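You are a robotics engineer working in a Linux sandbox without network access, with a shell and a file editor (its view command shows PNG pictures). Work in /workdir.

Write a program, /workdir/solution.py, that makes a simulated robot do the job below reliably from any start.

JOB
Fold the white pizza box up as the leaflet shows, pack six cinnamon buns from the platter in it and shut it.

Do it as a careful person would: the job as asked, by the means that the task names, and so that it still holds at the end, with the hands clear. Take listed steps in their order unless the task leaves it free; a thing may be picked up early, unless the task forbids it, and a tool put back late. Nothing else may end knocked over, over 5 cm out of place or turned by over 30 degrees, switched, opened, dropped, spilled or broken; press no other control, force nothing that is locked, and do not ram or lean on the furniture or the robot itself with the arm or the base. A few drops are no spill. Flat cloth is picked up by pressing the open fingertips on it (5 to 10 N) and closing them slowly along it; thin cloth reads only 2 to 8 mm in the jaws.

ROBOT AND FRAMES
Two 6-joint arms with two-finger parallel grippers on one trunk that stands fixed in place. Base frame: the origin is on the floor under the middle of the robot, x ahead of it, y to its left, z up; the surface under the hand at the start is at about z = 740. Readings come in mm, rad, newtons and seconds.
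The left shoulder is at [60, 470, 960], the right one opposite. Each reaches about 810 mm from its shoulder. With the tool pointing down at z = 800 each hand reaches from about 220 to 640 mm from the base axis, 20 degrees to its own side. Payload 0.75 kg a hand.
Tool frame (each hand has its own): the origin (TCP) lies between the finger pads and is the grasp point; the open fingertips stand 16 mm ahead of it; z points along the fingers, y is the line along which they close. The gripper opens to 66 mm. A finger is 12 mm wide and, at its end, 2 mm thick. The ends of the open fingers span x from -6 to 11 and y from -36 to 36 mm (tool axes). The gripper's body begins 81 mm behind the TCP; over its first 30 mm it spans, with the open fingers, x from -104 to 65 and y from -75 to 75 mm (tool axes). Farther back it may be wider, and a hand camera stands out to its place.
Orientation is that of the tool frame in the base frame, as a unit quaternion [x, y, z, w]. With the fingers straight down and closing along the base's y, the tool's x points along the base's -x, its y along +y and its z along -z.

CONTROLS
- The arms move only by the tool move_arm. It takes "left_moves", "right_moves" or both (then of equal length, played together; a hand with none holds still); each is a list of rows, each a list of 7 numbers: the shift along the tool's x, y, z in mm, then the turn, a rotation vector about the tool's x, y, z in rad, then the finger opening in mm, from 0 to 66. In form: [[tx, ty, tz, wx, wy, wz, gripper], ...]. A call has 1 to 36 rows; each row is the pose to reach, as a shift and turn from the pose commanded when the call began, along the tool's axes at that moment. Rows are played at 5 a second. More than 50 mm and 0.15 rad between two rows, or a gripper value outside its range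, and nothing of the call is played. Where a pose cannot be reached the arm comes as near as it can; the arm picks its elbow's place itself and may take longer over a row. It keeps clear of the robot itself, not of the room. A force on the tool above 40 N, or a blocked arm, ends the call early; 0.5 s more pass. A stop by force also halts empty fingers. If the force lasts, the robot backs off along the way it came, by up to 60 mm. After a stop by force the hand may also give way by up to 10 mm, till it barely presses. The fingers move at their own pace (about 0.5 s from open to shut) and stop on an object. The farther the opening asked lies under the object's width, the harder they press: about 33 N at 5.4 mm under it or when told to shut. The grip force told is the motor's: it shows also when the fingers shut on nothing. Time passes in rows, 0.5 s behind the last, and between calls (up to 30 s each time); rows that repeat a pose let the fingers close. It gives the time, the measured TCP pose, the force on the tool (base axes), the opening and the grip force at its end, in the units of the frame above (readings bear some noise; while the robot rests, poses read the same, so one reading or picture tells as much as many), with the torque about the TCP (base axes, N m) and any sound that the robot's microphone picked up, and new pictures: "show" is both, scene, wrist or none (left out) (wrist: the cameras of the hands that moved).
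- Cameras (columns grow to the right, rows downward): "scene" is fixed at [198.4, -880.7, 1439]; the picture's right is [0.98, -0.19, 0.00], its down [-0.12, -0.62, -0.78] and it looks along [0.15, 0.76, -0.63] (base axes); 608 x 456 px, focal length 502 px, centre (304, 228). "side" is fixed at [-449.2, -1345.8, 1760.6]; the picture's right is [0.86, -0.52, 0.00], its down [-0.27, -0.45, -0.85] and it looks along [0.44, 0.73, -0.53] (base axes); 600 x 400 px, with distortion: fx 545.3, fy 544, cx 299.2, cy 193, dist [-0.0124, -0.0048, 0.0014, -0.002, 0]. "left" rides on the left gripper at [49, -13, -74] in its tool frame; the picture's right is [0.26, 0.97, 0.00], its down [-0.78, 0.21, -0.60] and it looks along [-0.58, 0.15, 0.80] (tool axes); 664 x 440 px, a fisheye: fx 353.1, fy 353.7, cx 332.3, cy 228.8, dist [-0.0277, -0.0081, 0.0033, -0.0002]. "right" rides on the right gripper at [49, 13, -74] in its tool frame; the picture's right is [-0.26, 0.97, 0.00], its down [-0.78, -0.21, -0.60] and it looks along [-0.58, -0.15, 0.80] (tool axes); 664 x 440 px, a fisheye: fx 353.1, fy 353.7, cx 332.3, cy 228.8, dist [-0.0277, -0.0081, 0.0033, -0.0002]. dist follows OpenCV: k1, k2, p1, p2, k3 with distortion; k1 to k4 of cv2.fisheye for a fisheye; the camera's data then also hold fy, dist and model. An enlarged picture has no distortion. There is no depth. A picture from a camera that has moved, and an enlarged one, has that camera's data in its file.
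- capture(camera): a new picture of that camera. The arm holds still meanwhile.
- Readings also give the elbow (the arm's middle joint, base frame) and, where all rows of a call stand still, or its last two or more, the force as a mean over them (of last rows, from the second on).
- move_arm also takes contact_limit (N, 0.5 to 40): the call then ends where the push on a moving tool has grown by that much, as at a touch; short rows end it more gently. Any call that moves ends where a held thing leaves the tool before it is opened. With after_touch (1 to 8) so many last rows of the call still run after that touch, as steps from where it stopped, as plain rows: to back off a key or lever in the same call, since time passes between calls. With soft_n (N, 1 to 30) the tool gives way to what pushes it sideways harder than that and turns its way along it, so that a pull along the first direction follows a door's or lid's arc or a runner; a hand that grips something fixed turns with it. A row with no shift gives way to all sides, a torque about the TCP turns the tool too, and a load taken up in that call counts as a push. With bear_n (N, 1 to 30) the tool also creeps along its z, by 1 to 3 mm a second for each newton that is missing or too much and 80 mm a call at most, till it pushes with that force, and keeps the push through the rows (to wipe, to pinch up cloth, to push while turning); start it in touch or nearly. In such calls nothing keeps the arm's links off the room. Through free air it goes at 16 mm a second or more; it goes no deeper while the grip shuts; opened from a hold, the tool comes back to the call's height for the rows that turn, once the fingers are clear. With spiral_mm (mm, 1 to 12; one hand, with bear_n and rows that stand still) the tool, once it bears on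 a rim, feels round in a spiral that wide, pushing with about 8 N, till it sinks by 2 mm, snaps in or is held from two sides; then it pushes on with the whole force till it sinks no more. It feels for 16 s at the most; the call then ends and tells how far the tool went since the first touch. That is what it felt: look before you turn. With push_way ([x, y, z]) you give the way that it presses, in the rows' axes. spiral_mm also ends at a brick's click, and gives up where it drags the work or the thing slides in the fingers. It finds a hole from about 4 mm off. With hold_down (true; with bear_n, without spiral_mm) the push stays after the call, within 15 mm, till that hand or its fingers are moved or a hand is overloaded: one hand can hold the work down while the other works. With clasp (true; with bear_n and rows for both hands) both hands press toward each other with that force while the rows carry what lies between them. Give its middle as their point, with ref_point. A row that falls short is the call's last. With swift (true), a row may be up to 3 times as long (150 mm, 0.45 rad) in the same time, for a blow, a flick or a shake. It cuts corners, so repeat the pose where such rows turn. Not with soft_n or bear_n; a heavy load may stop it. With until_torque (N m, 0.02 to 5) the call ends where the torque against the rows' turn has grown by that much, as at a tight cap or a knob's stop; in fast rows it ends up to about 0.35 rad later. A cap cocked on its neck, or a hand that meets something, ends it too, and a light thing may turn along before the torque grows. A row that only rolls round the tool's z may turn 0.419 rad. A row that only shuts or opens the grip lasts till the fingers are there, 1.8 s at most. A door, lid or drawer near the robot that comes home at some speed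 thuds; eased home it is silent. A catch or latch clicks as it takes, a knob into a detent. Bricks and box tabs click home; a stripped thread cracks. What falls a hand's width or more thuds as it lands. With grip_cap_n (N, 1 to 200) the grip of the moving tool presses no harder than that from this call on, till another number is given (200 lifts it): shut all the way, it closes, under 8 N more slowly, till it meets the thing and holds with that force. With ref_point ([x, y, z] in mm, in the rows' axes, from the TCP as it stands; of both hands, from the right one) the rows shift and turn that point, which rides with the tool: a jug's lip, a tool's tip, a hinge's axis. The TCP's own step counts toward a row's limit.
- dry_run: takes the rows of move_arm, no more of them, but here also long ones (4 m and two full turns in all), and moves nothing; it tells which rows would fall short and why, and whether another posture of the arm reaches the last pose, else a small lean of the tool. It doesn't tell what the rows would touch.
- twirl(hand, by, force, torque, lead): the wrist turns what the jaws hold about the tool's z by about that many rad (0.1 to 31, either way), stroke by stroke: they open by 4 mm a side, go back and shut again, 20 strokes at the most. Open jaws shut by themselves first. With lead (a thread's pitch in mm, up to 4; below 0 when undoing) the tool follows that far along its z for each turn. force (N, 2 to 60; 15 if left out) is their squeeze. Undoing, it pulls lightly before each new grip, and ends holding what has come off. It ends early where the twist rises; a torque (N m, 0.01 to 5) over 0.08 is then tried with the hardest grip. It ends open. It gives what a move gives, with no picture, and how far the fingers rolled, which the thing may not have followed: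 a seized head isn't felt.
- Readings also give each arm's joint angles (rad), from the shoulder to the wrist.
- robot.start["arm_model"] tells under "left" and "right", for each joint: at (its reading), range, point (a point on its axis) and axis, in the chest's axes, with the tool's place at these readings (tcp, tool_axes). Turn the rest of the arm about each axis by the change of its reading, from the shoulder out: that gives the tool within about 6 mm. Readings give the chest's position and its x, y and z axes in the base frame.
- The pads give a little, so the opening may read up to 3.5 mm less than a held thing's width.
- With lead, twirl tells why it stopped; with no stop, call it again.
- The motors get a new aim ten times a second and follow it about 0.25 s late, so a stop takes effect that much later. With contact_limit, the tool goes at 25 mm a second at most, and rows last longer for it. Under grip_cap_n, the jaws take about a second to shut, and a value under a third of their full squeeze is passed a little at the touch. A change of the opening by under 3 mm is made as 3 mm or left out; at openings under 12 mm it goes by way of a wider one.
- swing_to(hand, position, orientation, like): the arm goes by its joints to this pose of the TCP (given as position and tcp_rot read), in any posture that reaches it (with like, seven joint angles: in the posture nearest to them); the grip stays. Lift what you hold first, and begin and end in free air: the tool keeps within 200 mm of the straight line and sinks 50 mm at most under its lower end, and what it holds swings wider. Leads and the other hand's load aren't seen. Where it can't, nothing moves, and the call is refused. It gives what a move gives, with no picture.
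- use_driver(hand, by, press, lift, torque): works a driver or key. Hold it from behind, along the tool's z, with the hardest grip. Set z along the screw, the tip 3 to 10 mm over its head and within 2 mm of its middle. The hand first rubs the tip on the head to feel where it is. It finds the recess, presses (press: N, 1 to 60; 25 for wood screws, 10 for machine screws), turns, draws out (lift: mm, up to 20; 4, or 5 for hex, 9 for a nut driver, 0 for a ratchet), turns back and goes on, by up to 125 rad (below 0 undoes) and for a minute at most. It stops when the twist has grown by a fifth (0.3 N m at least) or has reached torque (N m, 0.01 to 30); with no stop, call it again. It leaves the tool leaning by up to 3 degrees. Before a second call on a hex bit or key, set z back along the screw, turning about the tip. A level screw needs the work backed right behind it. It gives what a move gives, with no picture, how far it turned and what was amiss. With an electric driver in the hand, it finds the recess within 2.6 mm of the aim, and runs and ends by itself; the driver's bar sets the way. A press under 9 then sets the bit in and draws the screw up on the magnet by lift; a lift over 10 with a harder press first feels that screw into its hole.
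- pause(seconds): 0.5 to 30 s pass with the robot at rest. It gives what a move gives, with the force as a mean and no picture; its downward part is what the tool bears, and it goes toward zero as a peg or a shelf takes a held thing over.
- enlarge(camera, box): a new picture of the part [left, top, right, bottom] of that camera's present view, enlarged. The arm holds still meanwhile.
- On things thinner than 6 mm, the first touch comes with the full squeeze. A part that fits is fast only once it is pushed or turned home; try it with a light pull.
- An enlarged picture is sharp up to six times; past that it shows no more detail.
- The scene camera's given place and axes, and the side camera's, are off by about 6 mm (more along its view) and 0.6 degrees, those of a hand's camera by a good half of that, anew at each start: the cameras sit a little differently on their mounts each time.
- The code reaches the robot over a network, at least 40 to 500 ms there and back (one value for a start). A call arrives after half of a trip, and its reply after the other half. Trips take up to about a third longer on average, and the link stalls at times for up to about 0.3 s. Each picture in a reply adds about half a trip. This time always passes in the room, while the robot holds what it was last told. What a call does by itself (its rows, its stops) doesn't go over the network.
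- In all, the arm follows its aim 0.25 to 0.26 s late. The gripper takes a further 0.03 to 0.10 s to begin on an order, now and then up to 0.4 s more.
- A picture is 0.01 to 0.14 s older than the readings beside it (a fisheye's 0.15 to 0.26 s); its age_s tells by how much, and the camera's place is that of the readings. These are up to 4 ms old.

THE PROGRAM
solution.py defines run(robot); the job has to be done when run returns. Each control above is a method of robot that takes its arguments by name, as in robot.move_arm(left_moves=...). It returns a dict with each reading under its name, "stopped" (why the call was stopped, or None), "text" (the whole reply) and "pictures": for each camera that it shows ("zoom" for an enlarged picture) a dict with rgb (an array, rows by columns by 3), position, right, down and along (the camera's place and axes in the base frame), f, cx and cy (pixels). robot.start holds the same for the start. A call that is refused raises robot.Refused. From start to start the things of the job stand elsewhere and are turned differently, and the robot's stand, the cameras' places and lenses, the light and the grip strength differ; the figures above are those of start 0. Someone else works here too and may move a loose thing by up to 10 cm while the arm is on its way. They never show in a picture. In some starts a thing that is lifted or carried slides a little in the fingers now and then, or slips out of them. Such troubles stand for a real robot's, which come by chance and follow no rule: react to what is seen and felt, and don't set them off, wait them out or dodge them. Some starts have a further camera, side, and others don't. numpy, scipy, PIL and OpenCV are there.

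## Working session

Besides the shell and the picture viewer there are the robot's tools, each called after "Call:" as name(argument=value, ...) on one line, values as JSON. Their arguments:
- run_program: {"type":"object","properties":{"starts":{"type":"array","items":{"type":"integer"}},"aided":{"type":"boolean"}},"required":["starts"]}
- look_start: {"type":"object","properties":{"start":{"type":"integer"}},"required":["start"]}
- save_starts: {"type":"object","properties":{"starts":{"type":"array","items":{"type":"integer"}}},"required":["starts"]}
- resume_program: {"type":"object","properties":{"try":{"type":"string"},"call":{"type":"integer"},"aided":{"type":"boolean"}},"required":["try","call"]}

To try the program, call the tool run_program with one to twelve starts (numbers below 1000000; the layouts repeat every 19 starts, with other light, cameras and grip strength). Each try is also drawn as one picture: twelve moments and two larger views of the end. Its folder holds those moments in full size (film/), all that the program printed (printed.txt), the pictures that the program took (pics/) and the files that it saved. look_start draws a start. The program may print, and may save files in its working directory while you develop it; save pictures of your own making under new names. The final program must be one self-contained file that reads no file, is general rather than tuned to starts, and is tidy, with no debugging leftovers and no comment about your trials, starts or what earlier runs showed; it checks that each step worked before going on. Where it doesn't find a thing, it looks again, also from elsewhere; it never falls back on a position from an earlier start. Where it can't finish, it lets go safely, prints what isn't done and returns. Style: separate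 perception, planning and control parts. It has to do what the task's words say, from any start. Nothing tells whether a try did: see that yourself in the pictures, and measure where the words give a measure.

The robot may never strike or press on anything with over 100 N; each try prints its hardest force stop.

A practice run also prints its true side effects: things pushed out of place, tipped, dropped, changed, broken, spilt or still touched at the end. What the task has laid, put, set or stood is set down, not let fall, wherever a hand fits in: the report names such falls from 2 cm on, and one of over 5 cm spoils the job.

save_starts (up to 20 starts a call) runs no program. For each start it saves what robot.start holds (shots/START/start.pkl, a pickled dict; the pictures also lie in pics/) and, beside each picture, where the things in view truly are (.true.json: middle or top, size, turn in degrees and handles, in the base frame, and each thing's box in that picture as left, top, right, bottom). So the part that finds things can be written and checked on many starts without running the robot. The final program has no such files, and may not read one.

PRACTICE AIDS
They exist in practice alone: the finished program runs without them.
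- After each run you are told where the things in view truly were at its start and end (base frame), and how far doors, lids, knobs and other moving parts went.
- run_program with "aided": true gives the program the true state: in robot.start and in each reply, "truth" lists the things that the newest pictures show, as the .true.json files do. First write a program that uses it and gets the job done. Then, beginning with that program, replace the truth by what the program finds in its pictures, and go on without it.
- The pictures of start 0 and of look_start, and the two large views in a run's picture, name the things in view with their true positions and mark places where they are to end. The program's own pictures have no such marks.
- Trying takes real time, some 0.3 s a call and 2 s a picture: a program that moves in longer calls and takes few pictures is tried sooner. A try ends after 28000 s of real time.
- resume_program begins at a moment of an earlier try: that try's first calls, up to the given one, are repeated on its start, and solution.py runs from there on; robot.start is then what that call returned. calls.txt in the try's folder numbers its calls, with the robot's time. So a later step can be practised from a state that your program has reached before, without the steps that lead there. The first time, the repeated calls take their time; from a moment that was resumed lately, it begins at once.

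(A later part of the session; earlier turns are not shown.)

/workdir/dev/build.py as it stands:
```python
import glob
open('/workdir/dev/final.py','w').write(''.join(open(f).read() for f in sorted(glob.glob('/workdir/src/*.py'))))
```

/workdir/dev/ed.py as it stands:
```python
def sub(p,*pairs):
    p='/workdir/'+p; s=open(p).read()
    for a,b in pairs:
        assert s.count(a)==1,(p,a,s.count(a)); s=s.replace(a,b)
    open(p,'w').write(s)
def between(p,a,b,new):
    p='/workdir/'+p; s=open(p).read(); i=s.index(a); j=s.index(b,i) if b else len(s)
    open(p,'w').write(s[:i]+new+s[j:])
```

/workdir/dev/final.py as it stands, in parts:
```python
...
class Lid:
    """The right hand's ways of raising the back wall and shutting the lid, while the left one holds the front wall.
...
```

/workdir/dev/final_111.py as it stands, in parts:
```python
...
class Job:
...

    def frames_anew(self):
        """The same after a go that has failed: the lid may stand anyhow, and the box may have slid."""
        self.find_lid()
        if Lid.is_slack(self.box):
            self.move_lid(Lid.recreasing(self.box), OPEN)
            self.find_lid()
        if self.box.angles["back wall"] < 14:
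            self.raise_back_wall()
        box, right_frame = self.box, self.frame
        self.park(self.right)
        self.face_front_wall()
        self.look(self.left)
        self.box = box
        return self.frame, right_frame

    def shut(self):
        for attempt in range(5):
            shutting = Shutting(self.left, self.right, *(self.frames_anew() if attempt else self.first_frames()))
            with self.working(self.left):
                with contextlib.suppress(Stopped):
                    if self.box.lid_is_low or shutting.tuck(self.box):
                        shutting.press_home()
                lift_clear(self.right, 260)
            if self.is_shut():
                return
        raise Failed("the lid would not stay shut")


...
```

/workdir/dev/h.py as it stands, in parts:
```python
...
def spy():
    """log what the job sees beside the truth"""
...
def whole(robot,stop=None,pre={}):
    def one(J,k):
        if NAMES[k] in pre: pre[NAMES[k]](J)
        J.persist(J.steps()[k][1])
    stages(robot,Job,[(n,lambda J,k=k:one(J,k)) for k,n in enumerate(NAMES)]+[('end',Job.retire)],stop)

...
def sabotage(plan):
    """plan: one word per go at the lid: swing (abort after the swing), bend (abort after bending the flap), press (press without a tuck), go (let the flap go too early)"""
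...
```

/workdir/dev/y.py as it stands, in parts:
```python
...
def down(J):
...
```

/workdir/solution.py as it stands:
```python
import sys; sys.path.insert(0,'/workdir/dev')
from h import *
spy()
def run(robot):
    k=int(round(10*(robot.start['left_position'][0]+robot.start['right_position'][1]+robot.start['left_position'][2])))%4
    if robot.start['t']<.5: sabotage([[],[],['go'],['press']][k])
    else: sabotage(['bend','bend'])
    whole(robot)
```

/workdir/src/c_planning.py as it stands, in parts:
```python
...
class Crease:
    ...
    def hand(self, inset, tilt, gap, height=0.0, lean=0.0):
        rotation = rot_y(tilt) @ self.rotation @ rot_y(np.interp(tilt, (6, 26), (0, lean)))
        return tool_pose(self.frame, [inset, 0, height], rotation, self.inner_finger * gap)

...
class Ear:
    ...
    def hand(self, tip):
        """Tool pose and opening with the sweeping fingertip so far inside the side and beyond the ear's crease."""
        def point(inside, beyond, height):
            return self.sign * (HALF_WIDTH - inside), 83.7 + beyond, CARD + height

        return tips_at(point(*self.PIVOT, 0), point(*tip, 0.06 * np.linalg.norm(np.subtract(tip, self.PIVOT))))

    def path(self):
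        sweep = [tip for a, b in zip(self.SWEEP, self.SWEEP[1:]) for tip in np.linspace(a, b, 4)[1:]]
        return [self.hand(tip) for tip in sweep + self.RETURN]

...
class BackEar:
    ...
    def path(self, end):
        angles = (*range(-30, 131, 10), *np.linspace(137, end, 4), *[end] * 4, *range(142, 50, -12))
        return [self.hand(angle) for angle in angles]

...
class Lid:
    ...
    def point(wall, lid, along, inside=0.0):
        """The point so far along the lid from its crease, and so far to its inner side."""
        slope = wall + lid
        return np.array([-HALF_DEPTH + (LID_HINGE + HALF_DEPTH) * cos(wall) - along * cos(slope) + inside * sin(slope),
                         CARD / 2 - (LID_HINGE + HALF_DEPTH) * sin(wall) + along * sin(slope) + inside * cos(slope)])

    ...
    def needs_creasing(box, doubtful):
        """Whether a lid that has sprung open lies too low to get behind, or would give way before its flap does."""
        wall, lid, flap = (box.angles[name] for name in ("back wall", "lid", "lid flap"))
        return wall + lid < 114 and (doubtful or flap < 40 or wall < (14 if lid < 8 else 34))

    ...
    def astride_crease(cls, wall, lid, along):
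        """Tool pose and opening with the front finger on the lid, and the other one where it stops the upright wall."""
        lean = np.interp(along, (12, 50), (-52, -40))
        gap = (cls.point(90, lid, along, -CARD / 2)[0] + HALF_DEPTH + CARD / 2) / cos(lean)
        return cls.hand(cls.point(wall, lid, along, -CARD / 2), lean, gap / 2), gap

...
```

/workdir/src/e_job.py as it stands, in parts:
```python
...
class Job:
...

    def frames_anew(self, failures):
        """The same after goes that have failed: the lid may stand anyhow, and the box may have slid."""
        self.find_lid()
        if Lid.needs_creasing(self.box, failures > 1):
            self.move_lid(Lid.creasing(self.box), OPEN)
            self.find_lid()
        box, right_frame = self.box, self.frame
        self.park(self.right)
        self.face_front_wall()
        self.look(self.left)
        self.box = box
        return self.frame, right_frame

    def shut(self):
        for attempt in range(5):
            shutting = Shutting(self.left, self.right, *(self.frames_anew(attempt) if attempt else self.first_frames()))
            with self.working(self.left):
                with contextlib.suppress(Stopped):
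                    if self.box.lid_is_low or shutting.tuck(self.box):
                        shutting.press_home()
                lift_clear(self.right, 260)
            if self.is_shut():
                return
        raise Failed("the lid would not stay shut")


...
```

```bash
cd /workdir; awk '/^class Lid/,/^class Packing/' src/c_planning.py; awk '/^def hold_front_wall/,/^def holds_bun/' src/d_control.py;  awk '/^class Shutting/,0' src/d_control.py
```

```text
class Lid:
    """The right hand's ways of raising the back wall and shutting the lid, while the left one holds the front wall.

    Points are (v, height) in the box frame. A hand with a positive lean lies toward the front.
    """

    SHUT = {"back wall": 88.0, "lid": 93.0, "lid flap": 86.0, "left lid wing": 89.0, "right lid wing": 89.0}
    RAISED = {"back wall": 35.0, "lid": 3.0}
    OPEN_STATES = [{"back wall": wall, "lid": lid, "lid flap": flap}       # in which a failed go may leave it
                   for wall, lid, flap in ((4, 8, 60), (16, 41, 52), (44, 4, 46), (46, 32, 52), (48, 52, 58),
                                           (49, 54, 15), (66, 55, 60), (85, 69, 62), (87, 82, 90))]
    OVER = 58.0         # the lid's angle at which its flap is bent in

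    @staticmethod
    def slope(box):
        """How steeply the lid's far edge is seen from the foot of the back wall."""
        return box.angles["back wall"] + 0.75 * box.angles["lid"]

    @staticmethod
    def point(wall, lid, along, inside=0.0):
        """The point so far along the lid from its crease, and so far to its inner side."""
        slope = wall + lid
        return np.array([-HALF_DEPTH + (LID_HINGE + HALF_DEPTH) * cos(wall) - along * cos(slope) + inside * sin(slope),
                         CARD / 2 - (LID_HINGE + HALF_DEPTH) * sin(wall) + along * sin(slope) + inside * cos(slope)])

    @staticmethod
    def hand(point, lean, finger=0.0):
        return tool_pose(np.eye(4), [0, *point], rot_x(-lean) @ DOWN, finger)

    @classmethod
    def by_flap(cls, wall, lid, flap):
        """Tool pose with the flap between the fingers."""
        return cls.hand(cls.point(wall, lid, LID_DEPTH + 22 * cos(flap), 22 * sin(flap)), wall + lid + flap - 90)

    @classmethod
    def raising(cls, box):
        """The flap's way up until the back wall stands, and back to where it will rest."""
        bends = (box.angles["lid flap"] + 10, 35)
        return [cls.by_flap(min(slope, 90), max(slope - 90, 0), np.interp(slope, (0, 100), bends))
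                for slope in (*np.arange(cls.slope(box), 98, 5), *range(100, 44, -7))]

    @staticmethod
    def needs_creasing(box, doubtful):
        """Whether a lid that has sprung open lies too low to get behind, or would give way before its flap does."""
        wall, lid, flap = (box.angles[name] for name in ("back wall", "lid", "lid flap"))
        return wall + lid < 114 and (doubtful or flap < 40 or wall < (14 if lid < 8 else 34))

    @classmethod
    def creasing(cls, box):
        """The flap's way to be bent anew, then to straighten the lid and raise the back wall, and to where it will rest."""
        wall, lid = box.angles["back wall"], box.angles["lid"]
        stages = ((wall, lid, min(box.angles["lid flap"] + 10, 126 - wall - lid)), (12, 10, 124), (90, 4, 36), (46, 36, 50))
        return [cls.by_flap(*angles) for leg in zip(stages, stages[1:]) for angles in np.linspace(*leg, 17)]

    @classmethod
    def from_behind(cls, slope):
        """Tool pose and opening with the front finger on the lid; at last the other one stands behind the back wall."""
        wall, lid = min(slope, 90), max(slope - 90, 0)
        tip = cls.point(wall, lid, np.interp(lid, (0, 45, 52, 58), (138, 50, 50, 55)), -CARD / 2)
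        lean = np.interp(lid, (0, 58, 80), (-50, -40, -22))
        backstop = (tip[0] + HALF_DEPTH + CARD / 2) / cos(lean)
        gap = np.interp(lid, (52, 58), (OPEN, min(OPEN, backstop)))
        return cls.hand(tip, lean, gap / 2), gap

    @classmethod
    def astride_crease(cls, wall, lid, along):
        """Tool pose and opening with the front finger on the lid, and the other one where it stops the upright wall."""
        lean = np.interp(along, (12, 50), (-52, -40))
        gap = (cls.point(90, lid, along, -CARD / 2)[0] + HALF_DEPTH + CARD / 2) / cos(lean)
        return cls.hand(cls.point(wall, lid, along, -CARD / 2), lean, gap / 2), gap

    @classmethod
    def swing(cls, box):
        """The right hand's way to bring the lid over, and the lid's angle after it.

        A lid that has kept a bend would only bend on under the finger, so that one is pushed close to its crease.
        """
        wall, lid = box.angles["back wall"], box.angles["lid"]
        if lid < 15:
            return [cls.from_behind(slope) for slope in (*np.arange(cls.slope(box) - 8, 148, 5), 148, 148)], cls.OVER
        over = np.clip(wall + lid - 90, cls.OVER, 70)
        return ([cls.astride_crease(angle, lid + 6 * (lid < cls.OVER), 12) for angle in (*np.arange(wall - 10, 88, 6), 90)]
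                + [cls.astride_crease(90, over, along) for along in (20, 28, 36, 43, 50, 50)]), over

    @classmethod
    def on_flap(cls, lid, flap):
        """The point of the flap's outer face on which the left hand pushes."""
        return cls.point(90, lid, LID_DEPTH + 26 * cos(flap) + CARD / 2 * sin(flap), 26 * sin(flap) - CARD / 2 * cos(flap))

    @classmethod
    def bending(cls, lid, flap):
        """The left hand's way onto the flap, and on with it until it points inside the front wall."""
        met, over = (lid, flap + 4), max(lid, cls.OVER)
        stages = [*np.linspace((lid, 22), met, 4), *np.linspace(met, (over, 70 + 2.4 * (over - cls.OVER)), 5)[1:]]
        return [cls.on_flap(*stage) for stage in stages]

    @classmethod
    def key_poses(cls, left, right):
        return ([(left, tool) for tool in (ON_RIDGE, cls.hand((120, 175), 42), cls.hand((73, 48), 22))]
                + [(right, tool) for tool in (cls.by_flap(0, 0, 50), cls.by_flap(90, 10, 35), cls.from_behind(148)[0])])


class Packing:
def hold_front_wall(arm, frame):
    """Lay the closed fingers across the front wall and press it down, and stay so."""
    arm.travel(raised(frame @ ON_RIDGE, 45), 0, grip_cap_n=20)
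    arm.move(frame @ ON_RIDGE, step=15)
    arm.play([frame @ ON_RIDGE] * 2, push=PRESS)


def sweep_back_ear(arm, frame, ear, end):
    start = frame @ ear.hand(-35)
    arm.travel(raised(start, CLEAR - ear.HEIGHT), 0, grip_cap_n=20)
    arm.move(start)
    arm.play([frame @ tool for tool in ear.path(end)])


class WallLock:
    """Both hands stand the front wall up, roll the inner wall down over the ears and press its tabs into their slots."""

    def __init__(self, left, right, frame):
        self.left, self.right, self.frame = left, right, frame
        self.middle, self.most_force = RollOver.MIDDLE, 30

    def follow(self, path):
        self.left.follow([self.frame @ tool for tool, _ in path], [opening for _, opening in path])

    def stand_up(self, wall):
        """The left hand raises the wall and then bears on its inner part, which holds the box as well."""
        start = self.frame @ RollOver.approach(wall)
        self.left.travel(raised(start, CLEAR), OPEN, grip_cap_n=25)
        self.left.move(start)
        self.left.settle(1.5)
        self.follow(RollOver.raising(wall))
        tool, opening = RollOver.clamp()
        self.left.play([self.frame @ tool] * 6, opening, [(0, -2, -8)] * 3 + [(0, -4, -20)] * 3)

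    def square_sides(self):
        """The inner wall passes the ears' corners only if the sides stand upright."""
        lift_clear(self.right)
        for sign in (1, -1):
            tool, opening = RollOver.squaring(sign)
            self.right.travel(raised(self.frame @ tool, CLEAR - 24), 56)
            self.right.move(self.frame @ tool)
            self.right.settle(1.5)
            self.right.grip(opening, grip_cap_n=12)
            self.right.grip(44)
            lift_clear(self.right)
        hold_down(self.right, self.frame @ RollOver.HOLD, 10)

    def roll(self):
        """True if the inner wall has come to lie against the ears. Each go that is stopped eases the next."""
        self.left.play([self.left.pose] * 2, self.left.gap, (0, -2, -6))
        for _ in range(3):
            self.left.trim = np.zeros(6)
            with contextlib.suppress(Stopped):
                self.follow(RollOver.rolling())
                self.left.grip(0)
                if self.left.gap < 15:
                    return True
        return False

    def astride(self, height, lean=0.0):
        return self.frame @ RollOver.astride(self.middle, height, lean)

    def steady(self):
        """The left hand holds the doubled wall lightly and presses its fingertips on the base."""
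        self.left.trim = np.zeros(6)
        self.left.grip(13)
        self.left.move(self.astride(10), step=8)
        self.left.settle(1.5, self.left.LOAD_TRIM)
        self.left.play([self.astride(5)] * 3, 13, (0, 0, -16))
        self.left.grip(0, grip_cap_n=5)
        self.middle = self.left.tips_in(self.frame)[1]

    def press(self, ridge, force):
        self.right.play([raised(ridge, -force / 8)] * 3, 0, (0, 0, -force))

    def press_hard(self, ridge):
        """Press until the force reads just short of the robot's limit."""
        force = 16
        while force < self.most_force and (missing := 36 - self.right.reading["right_force"][2]) > 2:
            force = min(force + min(missing / 2, 4), self.most_force)
            try:
                self.press(ridge, force)
            except Stopped:
                self.most_force, force = force - 2, force - 8

    def is_on(self, ridge):
        """Fingertips that miss the ridge sink too low."""
        return abs(self.right.pose[2, 3] - ridge[2, 3] - 1) < 6

    def click_home(self, ridge):
        """The left hand squeezes the tabs over the slots and lets them go while the right one presses."""
        left, clicks = self.left, self.left.clicks + self.right.clicks
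        left.trim = np.zeros(6)
        left.play([self.astride(5)] * 3 + [self.astride(14, 2)] * 3, 15)
        for squeeze in (9, 12, 16, 16):
            with contextlib.suppress(Stopped):
                self.press(ridge, 16)
                left.grip(0, grip_cap_n=squeeze)
                self.press_hard(ridge)
                left.grip(15)
                left.wait(1)
            if left.clicks + self.right.clicks > clicks:
                return True
            if not self.is_on(ridge):
                break
        self.steady()
        return False

    def seat(self, ridge):
        """Press the tabs into their slots. True at a click. The right hand comes and goes clear of the left one."""
        right, aside = self.right, pose([0, -90, 50]) @ ridge
        right.travel(aside, 0, grip_cap_n=20)
        try:
            right.travel(raised(ridge, 20))
            right.move(raised(ridge, 6))
            right.settle(1)
            self.press(ridge, 14)
            return self.is_on(ridge) and self.click_home(ridge)
        finally:
            right.move(raised(ridge, 20))
            right.move(aside)

    def let_go(self):
        """The left hand ends wide open, so that a wall that springs back doesn't cling to it."""
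        self.left.trim = np.zeros(6)
        self.left.grip(OPEN)


def carry_lid(arm, path, opening):
    """Take the lid's flap between the fingers at the first of some tool poses, and lead it through the others."""
    before = path[0] @ pose([0, 0, -45])
    arm.travel(raised(before, np.clip(TABLE + 280 - before[2, 3], 0, 60)), opening)
    arm.move(before)
    arm.settle(1.5)
    arm.move(path[0])
    arm.grip(0, grip_cap_n=10)
    try:
        if arm.gap > 1.3:
            arm.play(path[1:])
    finally:
        arm.grip(36)
        arm.move(arm.goal @ pose([0, 0, -50]))


class Shutting:
    """The right hand swings the lid over and stays behind the box. The left one takes the corner of lid and flap
    between its fingers, leads the flap down inside the front wall and presses the lid home."""

    LINE, LEAN = 72.5, 42.0         # the v at which the front finger goes down, and the hand's lean on the way
    WIDE, SNUG = 44.0, 31.0

    def __init__(self, left, right, left_frame, right_frame):
        self.left, self.right, self.left_frame, self.right_frame = left, right, left_frame, right_frame

    def lead(self, points, gaps, leans=LEAN, push=(0, 0, 0), finger=1):
        """Lead the left hand's front fingertip, or with `finger` at -1 its rear one, through points."""
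        self.left.play([self.left_frame @ Lid.hand(points[k], lean, finger * gap / 2)
                        for k, gap, lean in np.broadcast(range(len(points)), gaps, leans)], gaps, push)

    def height(self, finger):
        return self.left.tips_in(self.left_frame, finger)[2]

    def backstop(self):
        return self.right.tips_in(self.right_frame, -1)[1]

    def get_behind(self, path):
        poses, openings = zip(*path)
        before = self.right_frame @ poses[0] @ pose([0, 0, -90])
        self.right.travel(raised(before, 60), openings[0], grip_cap_n=20)
        self.right.move(before)
        self.right.move(self.right_frame @ poses[0])
        self.right.play([self.right_frame @ tool for tool in poses], openings)
        self.right.settle(1.5, Arm.FREE_TRIM, 2)

    def swing_over(self, path):
        """While the left hand holds the box, the right one at last feels its way forward until the back wall is upright."""
        hold_front_wall(self.left, self.left_frame)
        self.get_behind(path)
        self.right.play([self.right.goal] * 4, push=(0, 4, 0))
        self.right.play([pose([0, self.right.pose[1, 3] - self.right.goal[1, 3], 0]) @ self.right.goal] * 2)
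        self.left.move(raised(self.left_frame @ ON_RIDGE, 8))
        self.lead([(90, 70), (118, 85), (120, 125), (118, 175)], 0, (55, 50, 46, self.LEAN))

    def bend_flap(self, lid, flap):
        """Returns the height at which the front fingertip has come to the line."""
        above, path = Lid.on_flap(lid, 10), Lid.bending(lid, flap)
        self.lead([(112, 178), (100, 178), above + (12, 22), above, above], self.WIDE)
        self.left.settle(1.5)
        self.lead(path, self.WIDE, push=np.outer(np.linspace(0, 1, len(path)), (0, -2, -2)))
        return path[-1][1]

    def tuck(self, box):
        """True if the flap has gone down inside the front wall. The line moves back as the backstop gives."""
        path, lid = Lid.swing(box)
        if Lid.slope(box) < 125:
            self.swing_over(path)
        else:
            self.get_behind(path)
            self.left.travel(self.left_frame @ Lid.hand((118, 175), self.LEAN), 0, grip_cap_n=20)
        backstop = self.backstop()
        top = self.bend_flap(lid, box.angles["lid flap"])
        self.lead([(self.LINE, min(height, top)) for height in (118, 111, 105, 100)], self.WIDE, push=(0, -5, -1))
        for inward in (0, 3, 6):
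            for heights in ((96, 92, 87, 82), (76, 70, 66, 66)):
                line = self.LINE - inward + np.clip(self.backstop() - backstop, -8, 2)
                self.lead([(line, min(height, top)) for height in heights], self.SNUG, push=(0, -5, -1))
            if self.height(1) < 71:
                self.let_flap_go(line)
                return True
        self.lead([(line, 90), (85, 100), (110, 110), (135, 110)], self.WIDE)
        return False

    def let_flap_go(self, line):
        """As the hand stands up, its rear finger takes the lid farther down. Then the front one passes over the wall."""
        self.lead([(line + ahead, 66) for ahead in (0.5, 1, 1.5, 2, 2)], self.SNUG, (37, 31, 25, 20, 20), (0, -3, -1))
        self.lead([(line - 27, 77)] * 4, (38, 44, 51, 58), 20, (0, 0, -1), -1)

    def press_home(self):
        """A lid that doesn't follow the finger stands on its flap, and is not forced."""
        self.lead([(48, height) for height in (77, 77, 72, 67)], 58, 20, (0, 0, -2), -1)
        if self.height(-1) > 74:
            return
        self.lead([(50, 64), (50, 62)], 58, 20, (0, 0, -2), -1)
        self.right.move(self.right.goal @ pose([0, 0, -40]))
        lift_clear(self.right, 170)
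        for force in (2, 5, 8, 12):
            self.lead([(50, 59), (50, 57.5), (50, 57.5)], 58, 20, (0, 0, -force), -1)
            if self.height(-1) < 58.5:
                break
        self.left.move(raised(self.left.goal, 12), step=4)


BUN_GRIP = 3.0


def holds_bun(arm):
class Shutting:
    """The right hand swings the lid over and stays behind the box. The left one takes the corner of lid and flap
    between its fingers, leads the flap down inside the front wall and presses the lid home."""

    LINE, LEAN = 72.5, 42.0         # the v at which the front finger goes down, and the hand's lean on the way
    WIDE, SNUG = 44.0, 31.0

    def __init__(self, left, right, left_frame, right_frame):
        self.left, self.right, self.left_frame, self.right_frame = left, right, left_frame, right_frame

    def lead(self, points, gaps, leans=LEAN, push=(0, 0, 0), finger=1):
        """Lead the left hand's front fingertip, or with `finger` at -1 its rear one, through points."""
        self.left.play([self.left_frame @ Lid.hand(points[k], lean, finger * gap / 2)
                        for k, gap, lean in np.broadcast(range(len(points)), gaps, leans)], gaps, push)

    def height(self, finger):
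        return self.left.tips_in(self.left_frame, finger)[2]

    def backstop(self):
        return self.right.tips_in(self.right_frame, -1)[1]

    def get_behind(self, path):
        poses, openings = zip(*path)
        before = self.right_frame @ poses[0] @ pose([0, 0, -90])
        self.right.travel(raised(before, 60), openings[0], grip_cap_n=20)
        self.right.move(before)
        self.right.move(self.right_frame @ poses[0])
        self.right.play([self.right_frame @ tool for tool in poses], openings)
        self.right.settle(1.5, Arm.FREE_TRIM, 2)

    def swing_over(self, path):
        """While the left hand holds the box, the right one at last feels its way forward until the back wall is upright."""
        hold_front_wall(self.left, self.left_frame)
        self.get_behind(path)
        self.right.play([self.right.goal] * 4, push=(0, 4, 0))
        self.right.play([pose([0, self.right.pose[1, 3] - self.right.goal[1, 3], 0]) @ self.right.goal] * 2)
        self.left.move(raised(self.left_frame @ ON_RIDGE, 8))
        self.lead([(90, 70), (118, 85), (120, 125), (118, 175)], 0, (55, 50, 46, self.LEAN))

    def bend_flap(self, lid, flap):
        """Returns the height at which the front fingertip has come to the line."""
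        above, path = Lid.on_flap(lid, 10), Lid.bending(lid, flap)
        self.lead([(112, 178), (100, 178), above + (12, 22), above, above], self.WIDE)
        self.left.settle(1.5)
        self.lead(path, self.WIDE, push=np.outer(np.linspace(0, 1, len(path)), (0, -2, -2)))
        return path[-1][1]

    def tuck(self, box):
        """True if the flap has gone down inside the front wall. The line moves back as the backstop gives."""
        path, lid = Lid.swing(box)
        if Lid.slope(box) < 125:
            self.swing_over(path)
        else:
            self.get_behind(path)
            self.left.travel(self.left_frame @ Lid.hand((118, 175), self.LEAN), 0, grip_cap_n=20)
        backstop = self.backstop()
        top = self.bend_flap(lid, box.angles["lid flap"])
        self.lead([(self.LINE, min(height, top)) for height in (118, 111, 105, 100)], self.WIDE, push=(0, -5, -1))
        for inward in (0, 3, 6):
            for heights in ((96, 92, 87, 82), (76, 70, 66, 66)):
                line = self.LINE - inward + np.clip(self.backstop() - backstop, -8, 2)
                self.lead([(line, min(height, top)) for height in heights], self.SNUG, push=(0, -5, -1))
            if self.height(1) < 71:
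                self.let_flap_go(line)
                return True
        self.lead([(line, 90), (85, 100), (110, 110), (135, 110)], self.WIDE)
        return False

    def let_flap_go(self, line):
        """As the hand stands up, its rear finger takes the lid farther down. Then the front one passes over the wall."""
        self.lead([(line + ahead, 66) for ahead in (0.5, 1, 1.5, 2, 2)], self.SNUG, (37, 31, 25, 20, 20), (0, -3, -1))
        self.lead([(line - 27, 77)] * 4, (38, 44, 51, 58), 20, (0, 0, -1), -1)

    def press_home(self):
        """A lid that doesn't follow the finger stands on its flap, and is not forced."""
        self.lead([(48, height) for height in (77, 77, 72, 67)], 58, 20, (0, 0, -2), -1)
        if self.height(-1) > 74:
            return
        self.lead([(50, 64), (50, 62)], 58, 20, (0, 0, -2), -1)
        self.right.move(self.right.goal @ pose([0, 0, -40]))
        lift_clear(self.right, 170)
        for force in (2, 5, 8, 12):
            self.lead([(50, 59), (50, 57.5), (50, 57.5)], 58, 20, (0, 0, -force), -1)
            if self.height(-1) < 58.5:
                break
        self.left.move(raised(self.left.goal, 12), step=4)


BUN_GRIP = 3.0


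def holds_bun(arm):
    return 1.4 * BUN_RADIUS < arm.gap < 2.2 * BUN_RADIUS


def move_bun(arm, source, target):
    """Carry a bun between two tool poses, over the walls. If the way is barred, it goes back."""
    def over(tool):
        return raised(tool, TABLE + 104 - tool[2, 3])

    def set_down(tool):
        arm.travel(over(tool), step=36)
        arm.move(raised(tool, 30), step=25)
        if arm.error() > 16 and arm.pose[2, 3] > arm.goal[2, 3] - 6:
            raise Stopped("something is in the bun's way")
        arm.settle(1.2, Arm.FREE_TRIM)
        arm.move(raised(tool, 1), step=10)

    arm.move(source @ pose([0, 0, -40]), OPEN)
    arm.settle(1.2, Arm.FREE_TRIM, 5)
    arm.move(source, step=15)
    if arm.pose[2, 3] > source[2, 3] + 6:
        raise Stopped("the fingers are not down beside the bun")
    arm.settle(2, Arm.FREE_TRIM, 1)
    arm.grip(0, grip_cap_n=BUN_GRIP)
    arm.carrying = True
    try:
        arm.move(over(source), step=20)
        if holds_bun(arm):
            set_down(target)
    except Stopped:
        if holds_bun(arm):
            arm.move(over(arm.goal), step=20)
            set_down(source)
    finally:
        arm.carrying = False
        arm.grip(min(OPEN, max(arm.gap + 6, 2 * BUN_RADIUS + 4)))
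```

```bash
cd /workdir && cat > /tmp/e.py <<'EOF'
import sys; sys.path.insert(0,'dev')
from ed import *
sub('src/c_planning.py',
('''    def needs_creasing(box, doubtful):''','''    def needs_creasing(box):'''),
('''return wall + lid < 114 and (doubtful or flap < 40 or wall < (14 if lid < 8 else 34))''','''return wall + lid < 20 or (wall + lid < 114 and flap < 38)'''),
('''        return ([cls.astride_crease(angle, lid + 6 * (lid < cls.OVER), 12) for angle in (*np.arange(wall - 10, 88, 6), 90)]
                + [cls.astride_crease(90, over, along) for along in (20, 28, 36, 43, 50, 50)]), over
''','''        walls = (*np.arange(max(wall - 10, 12), 88, 6), 90)
        return ((cls.way_to_crease(wall, lid) if wall + lid < 70 else [])
                + [cls.astride_crease(angle, lid + 6 * (lid < cls.OVER), 12) for angle in walls]
                + [cls.astride_crease(90, over, along) for along in (20, 28, 36, 43, 50, 50)]), over
'''),
('''    @classmethod
    def swing(cls, box):''','''    @classmethod
    def way_to_crease(cls, wall, lid):
        """Tool poses and openings that lift an overhanging lid by its edge, and then follow it down."""
        stages = ((lid - 10, 138), (78 - wall, 138), (78 - wall, 26))
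        return [(cls.hand(cls.point(wall, *stage), -52, 6), 12.0)
                for leg in zip(stages, stages[1:]) for stage in np.linspace(*leg, 8)]

    @classmethod
    def swing(cls, box):'''))
sub('src/e_job.py',
('''    def frames_anew(self, failures):
        """The same after goes that have failed:''','''    def frames_anew(self):
        """The same after a go that has failed:'''),
('''Lid.needs_creasing(self.box, failures > 1)''','''Lid.needs_creasing(self.box)'''),
('''self.frames_anew(attempt) if''','''self.frames_anew() if'''))
EOF
python3 /tmp/e.py && python3 dev/build.py && sed -i "s/else: sabotage(.*/else: sabotage(['press','press'])/" solution.py && tail -2 solution.py
```

```text
    else: sabotage(['press','press'])
    whole(robot)
```

Call:
resume_program(try="111_start223", call=1065, aided=true)

```text
start 223: the program ran to its end; ended at 2061 s after 185 calls; force stops 0; side effects: none; picture: runs/116_start223/film.png
truly, at the start (base frame, mm): white pizza box middle [373.0, -169.0, 741.0], turned 176.0 degrees; cinnamon bun middle [266.0, 77.0, 762.0], turned 173.0 degrees; white pizza box inside top [372.0, -170.0, 743.0], turned 176.0 degrees; cinnamon bun middle [429.0, 124.0, 762.0], turned 81.0 degrees; cinnamon bun middle [347.0, 100.0, 762.0], turned -53.0 degrees; cinnamon bun middle [324.0, 181.0, 762.0], turned -120.0 degrees; cinnamon bun middle [405.0, 205.0, 762.0], turned 14.0 degrees; cinnamon bun middle [242.0, 157.0, 762.0], turned 106.0 degrees; platter middle [335.0, 141.0, 745.0], turned -74.0 degrees; white pizza box front wall middle [380.0, -56.0, 741.0], turned to -0.0 degrees (shut 90.0, open 0.0); white pizza box wall top middle [382.0, -26.0, 741.0], turned to -0.0 degrees (shut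 90.0, open 0.0); white pizza box inner wall middle [384.0, 3.0, 741.0], turned to -0.0 degrees (shut 90.0, open 0.0); white pizza box right front ear middle [252.0, -48.0, 741.0], turned to -0.0 degrees (shut 90.0, open 0.0); white pizza box right side middle [245.0, -160.0, 741.0], turned to 0.0 degrees (shut 90.0, open 0.0); white pizza box left front ear middle [508.0, -65.0, 741.0], turned to -0.0 degrees (shut 90.0, open 0.0); white pizza box left side middle [500.0, -177.0, 741.0], turned to 0.0 degrees (shut 90.0, open 0.0)
truly, at the end (base frame, mm): white pizza box middle [320.0, -85.0, 741.0], turned -179.0 degrees; cinnamon bun middle [382.0, -126.0, 755.0], turned -164.0 degrees; white pizza box inside top [320.0, -87.0, 743.0], turned -179.0 degrees; cinnamon bun middle [260.0, -129.0, 755.0], turned -119.0 degrees; cinnamon bun middle [321.0, -124.0, 755.0], turned 37.0 degrees; cinnamon bun middle [377.0, -56.0, 755.0], turned -109.0 degrees; cinnamon bun middle [258.0, -63.0, 755.0], turned -89.0 degrees; cinnamon bun middle [322.0, -56.0, 755.0], turned 94.0 degrees; platter middle [335.0, 141.0, 745.0], turned -74.0 degrees; white pizza box wall top middle [318.0, -2.0, 795.0], turned to 82.6 degrees (shut 90.0, open 0.0); white pizza box front wall middle [318.0, 2.0, 768.0], turned to 89.5 degrees (shut 90.0, open 0.0); white pizza box inner wall middle [318.0, -6.0, 769.0], turned to 96.6 degrees (shut 90.0, open 0.0); white pizza box lid flap middle [318.0, -10.0, 771.0], turned to 87.0 degrees (shut 90.0, open 0.0); white pizza box lid middle [320.0, -92.0, 794.0], turned to 92.8 degrees (shut 90.0, open 0.0); white pizza box left lid wing middle [416.0, -87.0, 773.0], turned to 90.6 degrees (shut 90.0, open 0.0); white pizza box left side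 middle [421.0, -84.0, 768.0], turned to 89.3 degrees (shut 90.0, open 0.0)
truly, parts that move: white pizza box front wall turns from 90 (shut) to 0 (open) degrees: -0 at the start, -0 to 90.5 on the way, 89.5 at the end; white pizza box wall top turns from 90 (shut) to 0 (open) degrees: -0 at the start, -0 to 84.2 on the way, 82.6 at the end; white pizza box inner wall turns from 90 (shut) to 0 (open) degrees: -0 at the start, -0 to 96.6 on the way, 96.6 at the end; white pizza box right front ear turns from 90 (shut) to 0 (open) degrees: -0 at the start, -0 to 90.1 on the way, 89.6 at the end; white pizza box right side turns from 90 (shut) to 0 (open) degrees: 0 at the start, 0 to 89.4 on the way, 89.3 at the end; white pizza box left front ear turns from 90 (shut) to 0 (open) degrees: -0 at the start, -0 to 89.6 on the way, 89.6 at the end; white pizza box left side turns from 90 (shut) to 0 (open) degrees: 0 at the start, 0 to 89.3 on the way, 89.3 at the end; white pizza box lid flap turns from 90 (shut) to 0 (open) degrees: 39.7 at the start, -17.5 to 111.6 on the way, 87 at the end
```

```bash
cd /workdir && dev/H 116_223 | cut -c1-150 | head -80
```

```text
== shut
look 1068 l t1661 [314 -90 1] d-0,1,-0 
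look 1071 r t1666 [314 -90 1] d0,2,0 
-- go press [314 -90 1] lf 40 
  1084 to 118,175 L 120,175 120,175 R -40,85 -87,45 F0,-6 y-89 yaw1 bw 91 l 58 lf 40
  1085 to 48,90 L 109,69 51,89 R -40,85 -87,45 F10,6 y-89 yaw0 bw 86 l 81 lf 23
  1086 to 48,67 L 114,42 57,61 R -39,85 -86,45 F4,6 y-90 yaw0 bw 88 l 91 lf 7
  1087 to 50,62 L 114,41 57,61 R -39,85 -86,45 F11,11 y-90 yaw0 bw 87 l 91 lf 7
  1090 to 50,58 L 114,41 59,61 R -54,191 -101,152 F8,11 y-95 yaw0 bw 88 l 91 lf 5
  1091 to 50,58 L 113,40 59,61 R -53,191 -100,152 F1,12 y-96 yaw1 bw 88 l 91 lf 5
  1092 to 50,58 L 114,40 59,61 R -53,191 -100,152 F7,12 y-96 yaw1 bw 88 l 91 lf 3
  1093 to 50,58 L 114,38 59,59 R -53,191 -100,152 F4,14 y-96 yaw1 bw 88 l 92 lf -18
  press_home None [316 -96 1] l 88 lf -5 
is_shut False 23+-0 [316 -95 1] l 54 lf -3 
likeliest 1110 d-1,0 50/49 53/54 -2/-3
  raised r t1786 e-0,-1,0 F-7,-11,-3 g 36.4 0.1 [316 -96 742 1] lbe 88 lf 47 
likeliest 1133 d0,1 19/18 45/47 53/47
-- go press [313 -90 1] lbe 88 lf 47 
  1153 to 118,175 L 112,174 112,174 R -51,84 -95,47 F0,-6 y-81 yaw1 bw 83 l 63 lf 47
  1154 to 48,90 L 110,71 53,91 R -45,84 -89,47 F6,7 y-87 yaw1 bw 86 l 80 lf 34
  1155 to 48,67 L 116,43 58,63 R -43,84 -87,47 F9,11 y-89 yaw1 bw 87 l 90 lf 17
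  1156 to 50,62 L 116,43 58,63 R -42,84 -86,47 F8,16 y-90 yaw1 bw 87 l 90 lf 18
  1159 to 50,58 L 116,42 61,63 R -62,198 -106,161 F7,12 y-96 yaw1 bw 87 l 90 lf 16
  1160 to 50,58 L 116,41 61,62 R -61,198 -105,161 F5,14 y-97 yaw1 bw 87 l 91 lf 14
  1161 to 50,58 L 115,41 61,61 R -61,198 -105,161 F-1,12 y-97 yaw1 bw 87 l 91 lf 8
  1162 to 50,58 L 115,39 61,60 R -61,198 -105,161 F-1,14 y-97 yaw1 bw 87 l 91 lf -4
  press_home None [319 -97 1] l 88 lf 14 
is_shut False 19+45 [319 -97 1] l 53 lf 15 
likeliest 1179 d-0,1 46/45 52/53 14/15
  raised r t1950 e1,-0,0 F-7,-11,-3 g 36.4 0.1 [320 -98 742 1] lbe 88 lf 48 
likeliest 1202 d0,2 18/17 45/46 53/48
-- go None [317 -92 2] lbe 88 lf 48 
  1222 to 118,175 L 111,174 111,174 R -51,84 -95,48 F0,-6 y-83 yaw2 bw 83 l 62 lf 48
  backstop uvh 2,-87,48 r t2014 e2,0,1 F-6,-7,2 g 57.1 2.4 [317 -91 742 2] bw 90 l 62 lf 48 
  1223 to 74,152 L 66,152 33,182 R -51,84 -95,48 F8,2 y-83 yaw2 bw 83 l 62 lf 48
  1225 to 72,126 L 66,127 33,157 R -51,84 -95,48 F7,4 y-83 yaw2 bw 84 l 64 lf 78
  1226 to 72,100 L 66,101 33,131 R -51,84 -95,48 F2,5 y-83 yaw2 bw 84 l 67 lf 100
  1227 to 72,82 L 67,83 45,103 R -49,84 -93,48 F2,6 y-85 yaw2 bw 86 l 75 lf 111
  1228 to 72,66 L 69,68 47,88 R -49,84 -93,48 F3,5 y-85 yaw2 bw 86 l 80 lf 112
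  1229 to 74,66 L 73,69 45,79 R -48,84 -92,48 F16,3 y-86 yaw1 bw 87 l 84 lf 104
  1230 to 46,77 L 93,59 39,79 R -49,84 -93,48 F-12,-3 y-85 yaw1 bw 87 l 84 lf 92
  tuck True [320 -85 1] bw 87 l 84 lf 92 
  1231 to 48,67 L 98,47 44,66 R -49,84 -93,48 F2,4 y-85 yaw1 bw 87 l 89 lf 90
  1232 to 50,62 L 99,42 44,62 R -49,84 -93,48 F-3,5 y-85 yaw1 bw 88 l 91 lf 89
  1235 to 50,58 L 99,37 45,57 R -72,197 -115,161 F-2,4 y-85 yaw1 bw 88 l 93 lf 87
  press_home None [320 -85 1] l 93 lf 87 
is_shut True 87+93 [320 -85 1] bw 88 l 93 lf 87 
CKPT shut call 1243 t2052 real 559 [320 -85 1] bw 88 l 93 lf 87 
== end
RETIRE
CKPT end call 1250 t2060 real 6 [320 -85 1] l 93 lf 87 
```

```bash
cd /workdir && cat > solution.py <<'EOF'
import sys; sys.path.insert(0,'/workdir/dev')
from h import *
spy()
def run(robot):
    sabotage(['bend','bend'])
    ans=[False,True]; f=Lid.needs_creasing
    Lid.needs_creasing=staticmethod(lambda b: ans.pop(0) if ans else f(b))
    whole(robot)
EOF
```

```text
(no output)
```

Call:
resume_program(try="111_start223", call=1065, aided=true)

```text
start 223: the program ran to its end; ended at 1992 s after 155 calls; force stops 0; side effects: none; picture: runs/117_start223/film.png
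truly, at the start (base frame, mm): white pizza box middle [373.0, -169.0, 741.0], turned 176.0 degrees; cinnamon bun middle [266.0, 77.0, 762.0], turned 173.0 degrees; white pizza box inside top [372.0, -170.0, 743.0], turned 176.0 degrees; cinnamon bun middle [429.0, 124.0, 762.0], turned 81.0 degrees; cinnamon bun middle [347.0, 100.0, 762.0], turned -53.0 degrees; cinnamon bun middle [324.0, 181.0, 762.0], turned -120.0 degrees; cinnamon bun middle [405.0, 205.0, 762.0], turned 14.0 degrees; cinnamon bun middle [242.0, 157.0, 762.0], turned 106.0 degrees; platter middle [335.0, 141.0, 745.0], turned -74.0 degrees; white pizza box front wall middle [380.0, -56.0, 741.0], turned to -0.0 degrees (shut 90.0, open 0.0); white pizza box wall top middle [382.0, -26.0, 741.0], turned to -0.0 degrees (shut 90.0, open 0.0); white pizza box inner wall middle [384.0, 3.0, 741.0], turned to -0.0 degrees (shut 90.0, open 0.0); white pizza box right front ear middle [252.0, -48.0, 741.0], turned to -0.0 degrees (shut 90.0, open 0.0); white pizza box right side middle [245.0, -160.0, 741.0], turned to 0.0 degrees (shut 90.0, open 0.0); white pizza box left front ear middle [508.0, -65.0, 741.0], turned to -0.0 degrees (shut 90.0, open 0.0); white pizza box left side middle [500.0, -177.0, 741.0], turned to 0.0 degrees (shut 90.0, open 0.0)
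truly, at the end (base frame, mm): white pizza box middle [310.0, -80.0, 741.0], turned -180.0 degrees; cinnamon bun middle [371.0, -123.0, 755.0], turned -164.0 degrees; white pizza box inside top [310.0, -82.0, 743.0], turned -180.0 degrees; cinnamon bun middle [251.0, -125.0, 755.0], turned -120.0 degrees; cinnamon bun middle [312.0, -120.0, 755.0], turned 37.0 degrees; cinnamon bun middle [367.0, -52.0, 755.0], turned -110.0 degrees; cinnamon bun middle [249.0, -58.0, 755.0], turned -89.0 degrees; cinnamon bun middle [312.0, -52.0, 755.0], turned 93.0 degrees; platter middle [335.0, 141.0, 745.0], turned -74.0 degrees; white pizza box wall top middle [310.0, 4.0, 795.0], turned to 85.8 degrees (shut 90.0, open 0.0); white pizza box front wall middle [310.0, 7.0, 768.0], turned to 89.5 degrees (shut 90.0, open 0.0); white pizza box inner wall middle [310.0, 0.0, 769.0], turned to 93.4 degrees (shut 90.0, open 0.0); white pizza box lid flap middle [310.0, -5.0, 771.0], turned to 86.8 degrees (shut 90.0, open 0.0); white pizza box lid middle [310.0, -87.0, 794.0], turned to 92.9 degrees (shut 90.0, open 0.0); white pizza box left lid wing middle [406.0, -83.0, 773.0], turned to 93.0 degrees (shut 90.0, open 0.0); white pizza box left side middle [412.0, -79.0, 768.0], turned to 89.4 degrees (shut 90.0, open 0.0)
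truly, parts that move: white pizza box front wall turns from 90 (shut) to 0 (open) degrees: -0 at the start, -0 to 90.5 on the way, 89.5 at the end; white pizza box wall top turns from 90 (shut) to 0 (open) degrees: -0 at the start, -0 to 87.2 on the way, 85.8 at the end; white pizza box inner wall turns from 90 (shut) to 0 (open) degrees: -0 at the start, -0 to 96.4 on the way, 93.4 at the end; white pizza box right front ear turns from 90 (shut) to 0 (open) degrees: -0 at the start, -0 to 90.1 on the way, 89.6 at the end; white pizza box right side turns from 90 (shut) to 0 (open) degrees: 0 at the start, 0 to 89.4 on the way, 89.3 at the end; white pizza box left front ear turns from 90 (shut) to 0 (open) degrees: -0 at the start, -0 to 89.6 on the way, 89.6 at the end; white pizza box left side turns from 90 (shut) to 0 (open) degrees: 0 at the start, 0 to 89.4 on the way, 89.4 at the end; white pizza box lid flap turns from 90 (shut) to 0 (open) degrees: 39.7 at the start, 30.6 to 110.4 on the way, 86.8 at the end
```

```bash
cd /workdir && dev/H 117_223 | cut -c1-150 | head -80
```

```text
== shut
look 1068 l t1661 [314 -90 1] d-0,1,-0 
look 1071 r t1666 [314 -90 1] d0,2,-0 
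-- go bend [314 -90 1] lf 40 
  1084 to 118,175 L 115,175 115,175 R -45,85 -92,46 F0,-6 y-84 yaw1 bw 90 l 56 lf 40
  backstop uvh 2,-88,45 r t1690 e1,-0,-1 F-2,-10,6 g 61.8 2.5 [314 -90 1] bw 91 l 57 lbe 100 lf 40 
  1085 to 74,152 L 69,152 36,181 R -45,85 -92,46 F8,2 y-84 yaw1 bw 90 l 56 lf 40
  1088 to 72,126 L 69,127 36,157 R -45,85 -92,46 F13,6 y-84 yaw0 bw 89 l 60 lf 76
is_shut False 23+0 [311 -92 0] l 32 lf 42 
likeliest 1104 d1,1 11/42 39/32 56/42
look 1106 r t1728 [311 -92 0] d0,1,0 bw 12/42 l 39/32 lf 58/42 /92 llw 84/93
   LOST 1111
   miss l -1,0,10
   LOST 1114
   LOST 1114
   LOST 1114
   LOST 1117
   LOST 1117
   LOST 1117
look 1120 l t1778 [311 -92 0] d-1,3,0 l 39/32 lf 58/42 rlw 84/92 llw 84/93
-- go bend [311 -92 0] l 32 lf 42 
  1132 to 118,175 L 120,175 120,175 R -45,84 -89,47 F0,-6 y-90 yaw0 bw 90 l 56 lf 42
  backstop uvh 1,-87,47 r t1802 e1,0,0 F-4,-6,7 g 56.8 1.4 [311 -92 0] bw 90 l 57 lf 42 
  1133 to 74,152 L 76,152 44,182 R -45,84 -89,47 F8,3 y-90 yaw0 bw 90 l 56 lf 42
  1135 to 72,126 L 75,124 42,153 R -45,84 -89,47 F10,4 y-90 yaw0 bw 90 l 64 lf 52
   LOST 1145
is_shut False 12+39 [311 -90 0] l 34 lf 42 
likeliest 1151 d0,1 43/43 34/34 42/42
  raised r t1887 e0,0,0 F-7,-11,-2 g 36.2 0.1 [311 -90 742 0] rbe 87 
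likeliest 1174 d0,1 15/14 29/31 44/49
-- go None [309 -85 1] lf 49 
  1193 to 118,175 L 119,174 119,174 R -45,84 -89,47 F-0,-6 y-83 yaw1 bw 90 l 56 lf 49
  backstop uvh 0,-88,48 r t1948 e1,-0,1 F0,-2,-3 g 56.6 1.8 [309 -85 1] bw 90 l 57 lf 49 
  1194 to 74,152 L 74,152 41,181 R -45,84 -89,47 F8,1 y-83 yaw1 bw 90 l 55 lf 49
  1195 to 72,126 L 72,126 39,156 R -45,84 -89,47 F10,1 y-83 yaw1 bw 90 l 58 lf 78
  1196 to 72,100 L 71,102 38,131 R -45,84 -89,47 F2,5 y-83 yaw1 bw 90 l 59 lf 101
  1197 to 72,82 L 70,85 48,105 R -45,84 -89,47 F3,6 y-83 yaw1 bw 89 l 71 lf 110
  1198 to 72,66 L 72,67 50,87 R -45,84 -89,47 F3,5 y-83 yaw1 bw 89 l 78 lf 110
  1199 to 74,66 L 76,66 47,76 R -45,84 -89,47 F17,3 y-83 yaw0 bw 88 l 84 lf 101
  1200 to 46,77 L 95,57 41,77 R -48,84 -92,47 F-11,-3 y-80 yaw0 bw 87 l 84 lf 92
  tuck True [310 -80 0] bw 87 l 84 lf 92 
  1201 to 48,67 L 99,45 44,64 R -48,84 -92,47 F-2,4 y-80 yaw0 bw 87 l 90 lf 90
  1202 to 50,62 L 100,42 45,61 R -48,84 -92,47 F-2,4 y-80 yaw0 bw 88 l 91 lf 89
  1205 to 50,58 L 100,37 46,56 R -73,190 -116,154 F-1,5 y-80 yaw0 bw 88 l 93 lf 87
  press_home None [310 -80 0] l 93 lf 87 
is_shut True 87+94 [310 -80 0] bw 88 l 93 lf 87 
CKPT shut call 1213 t1984 real 454 [310 -80 0] bw 88 l 93 lf 87 
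== end
RETIRE
CKPT end call 1220 t1992 real 6 [310 -80 0] l 93 lf 87 
```

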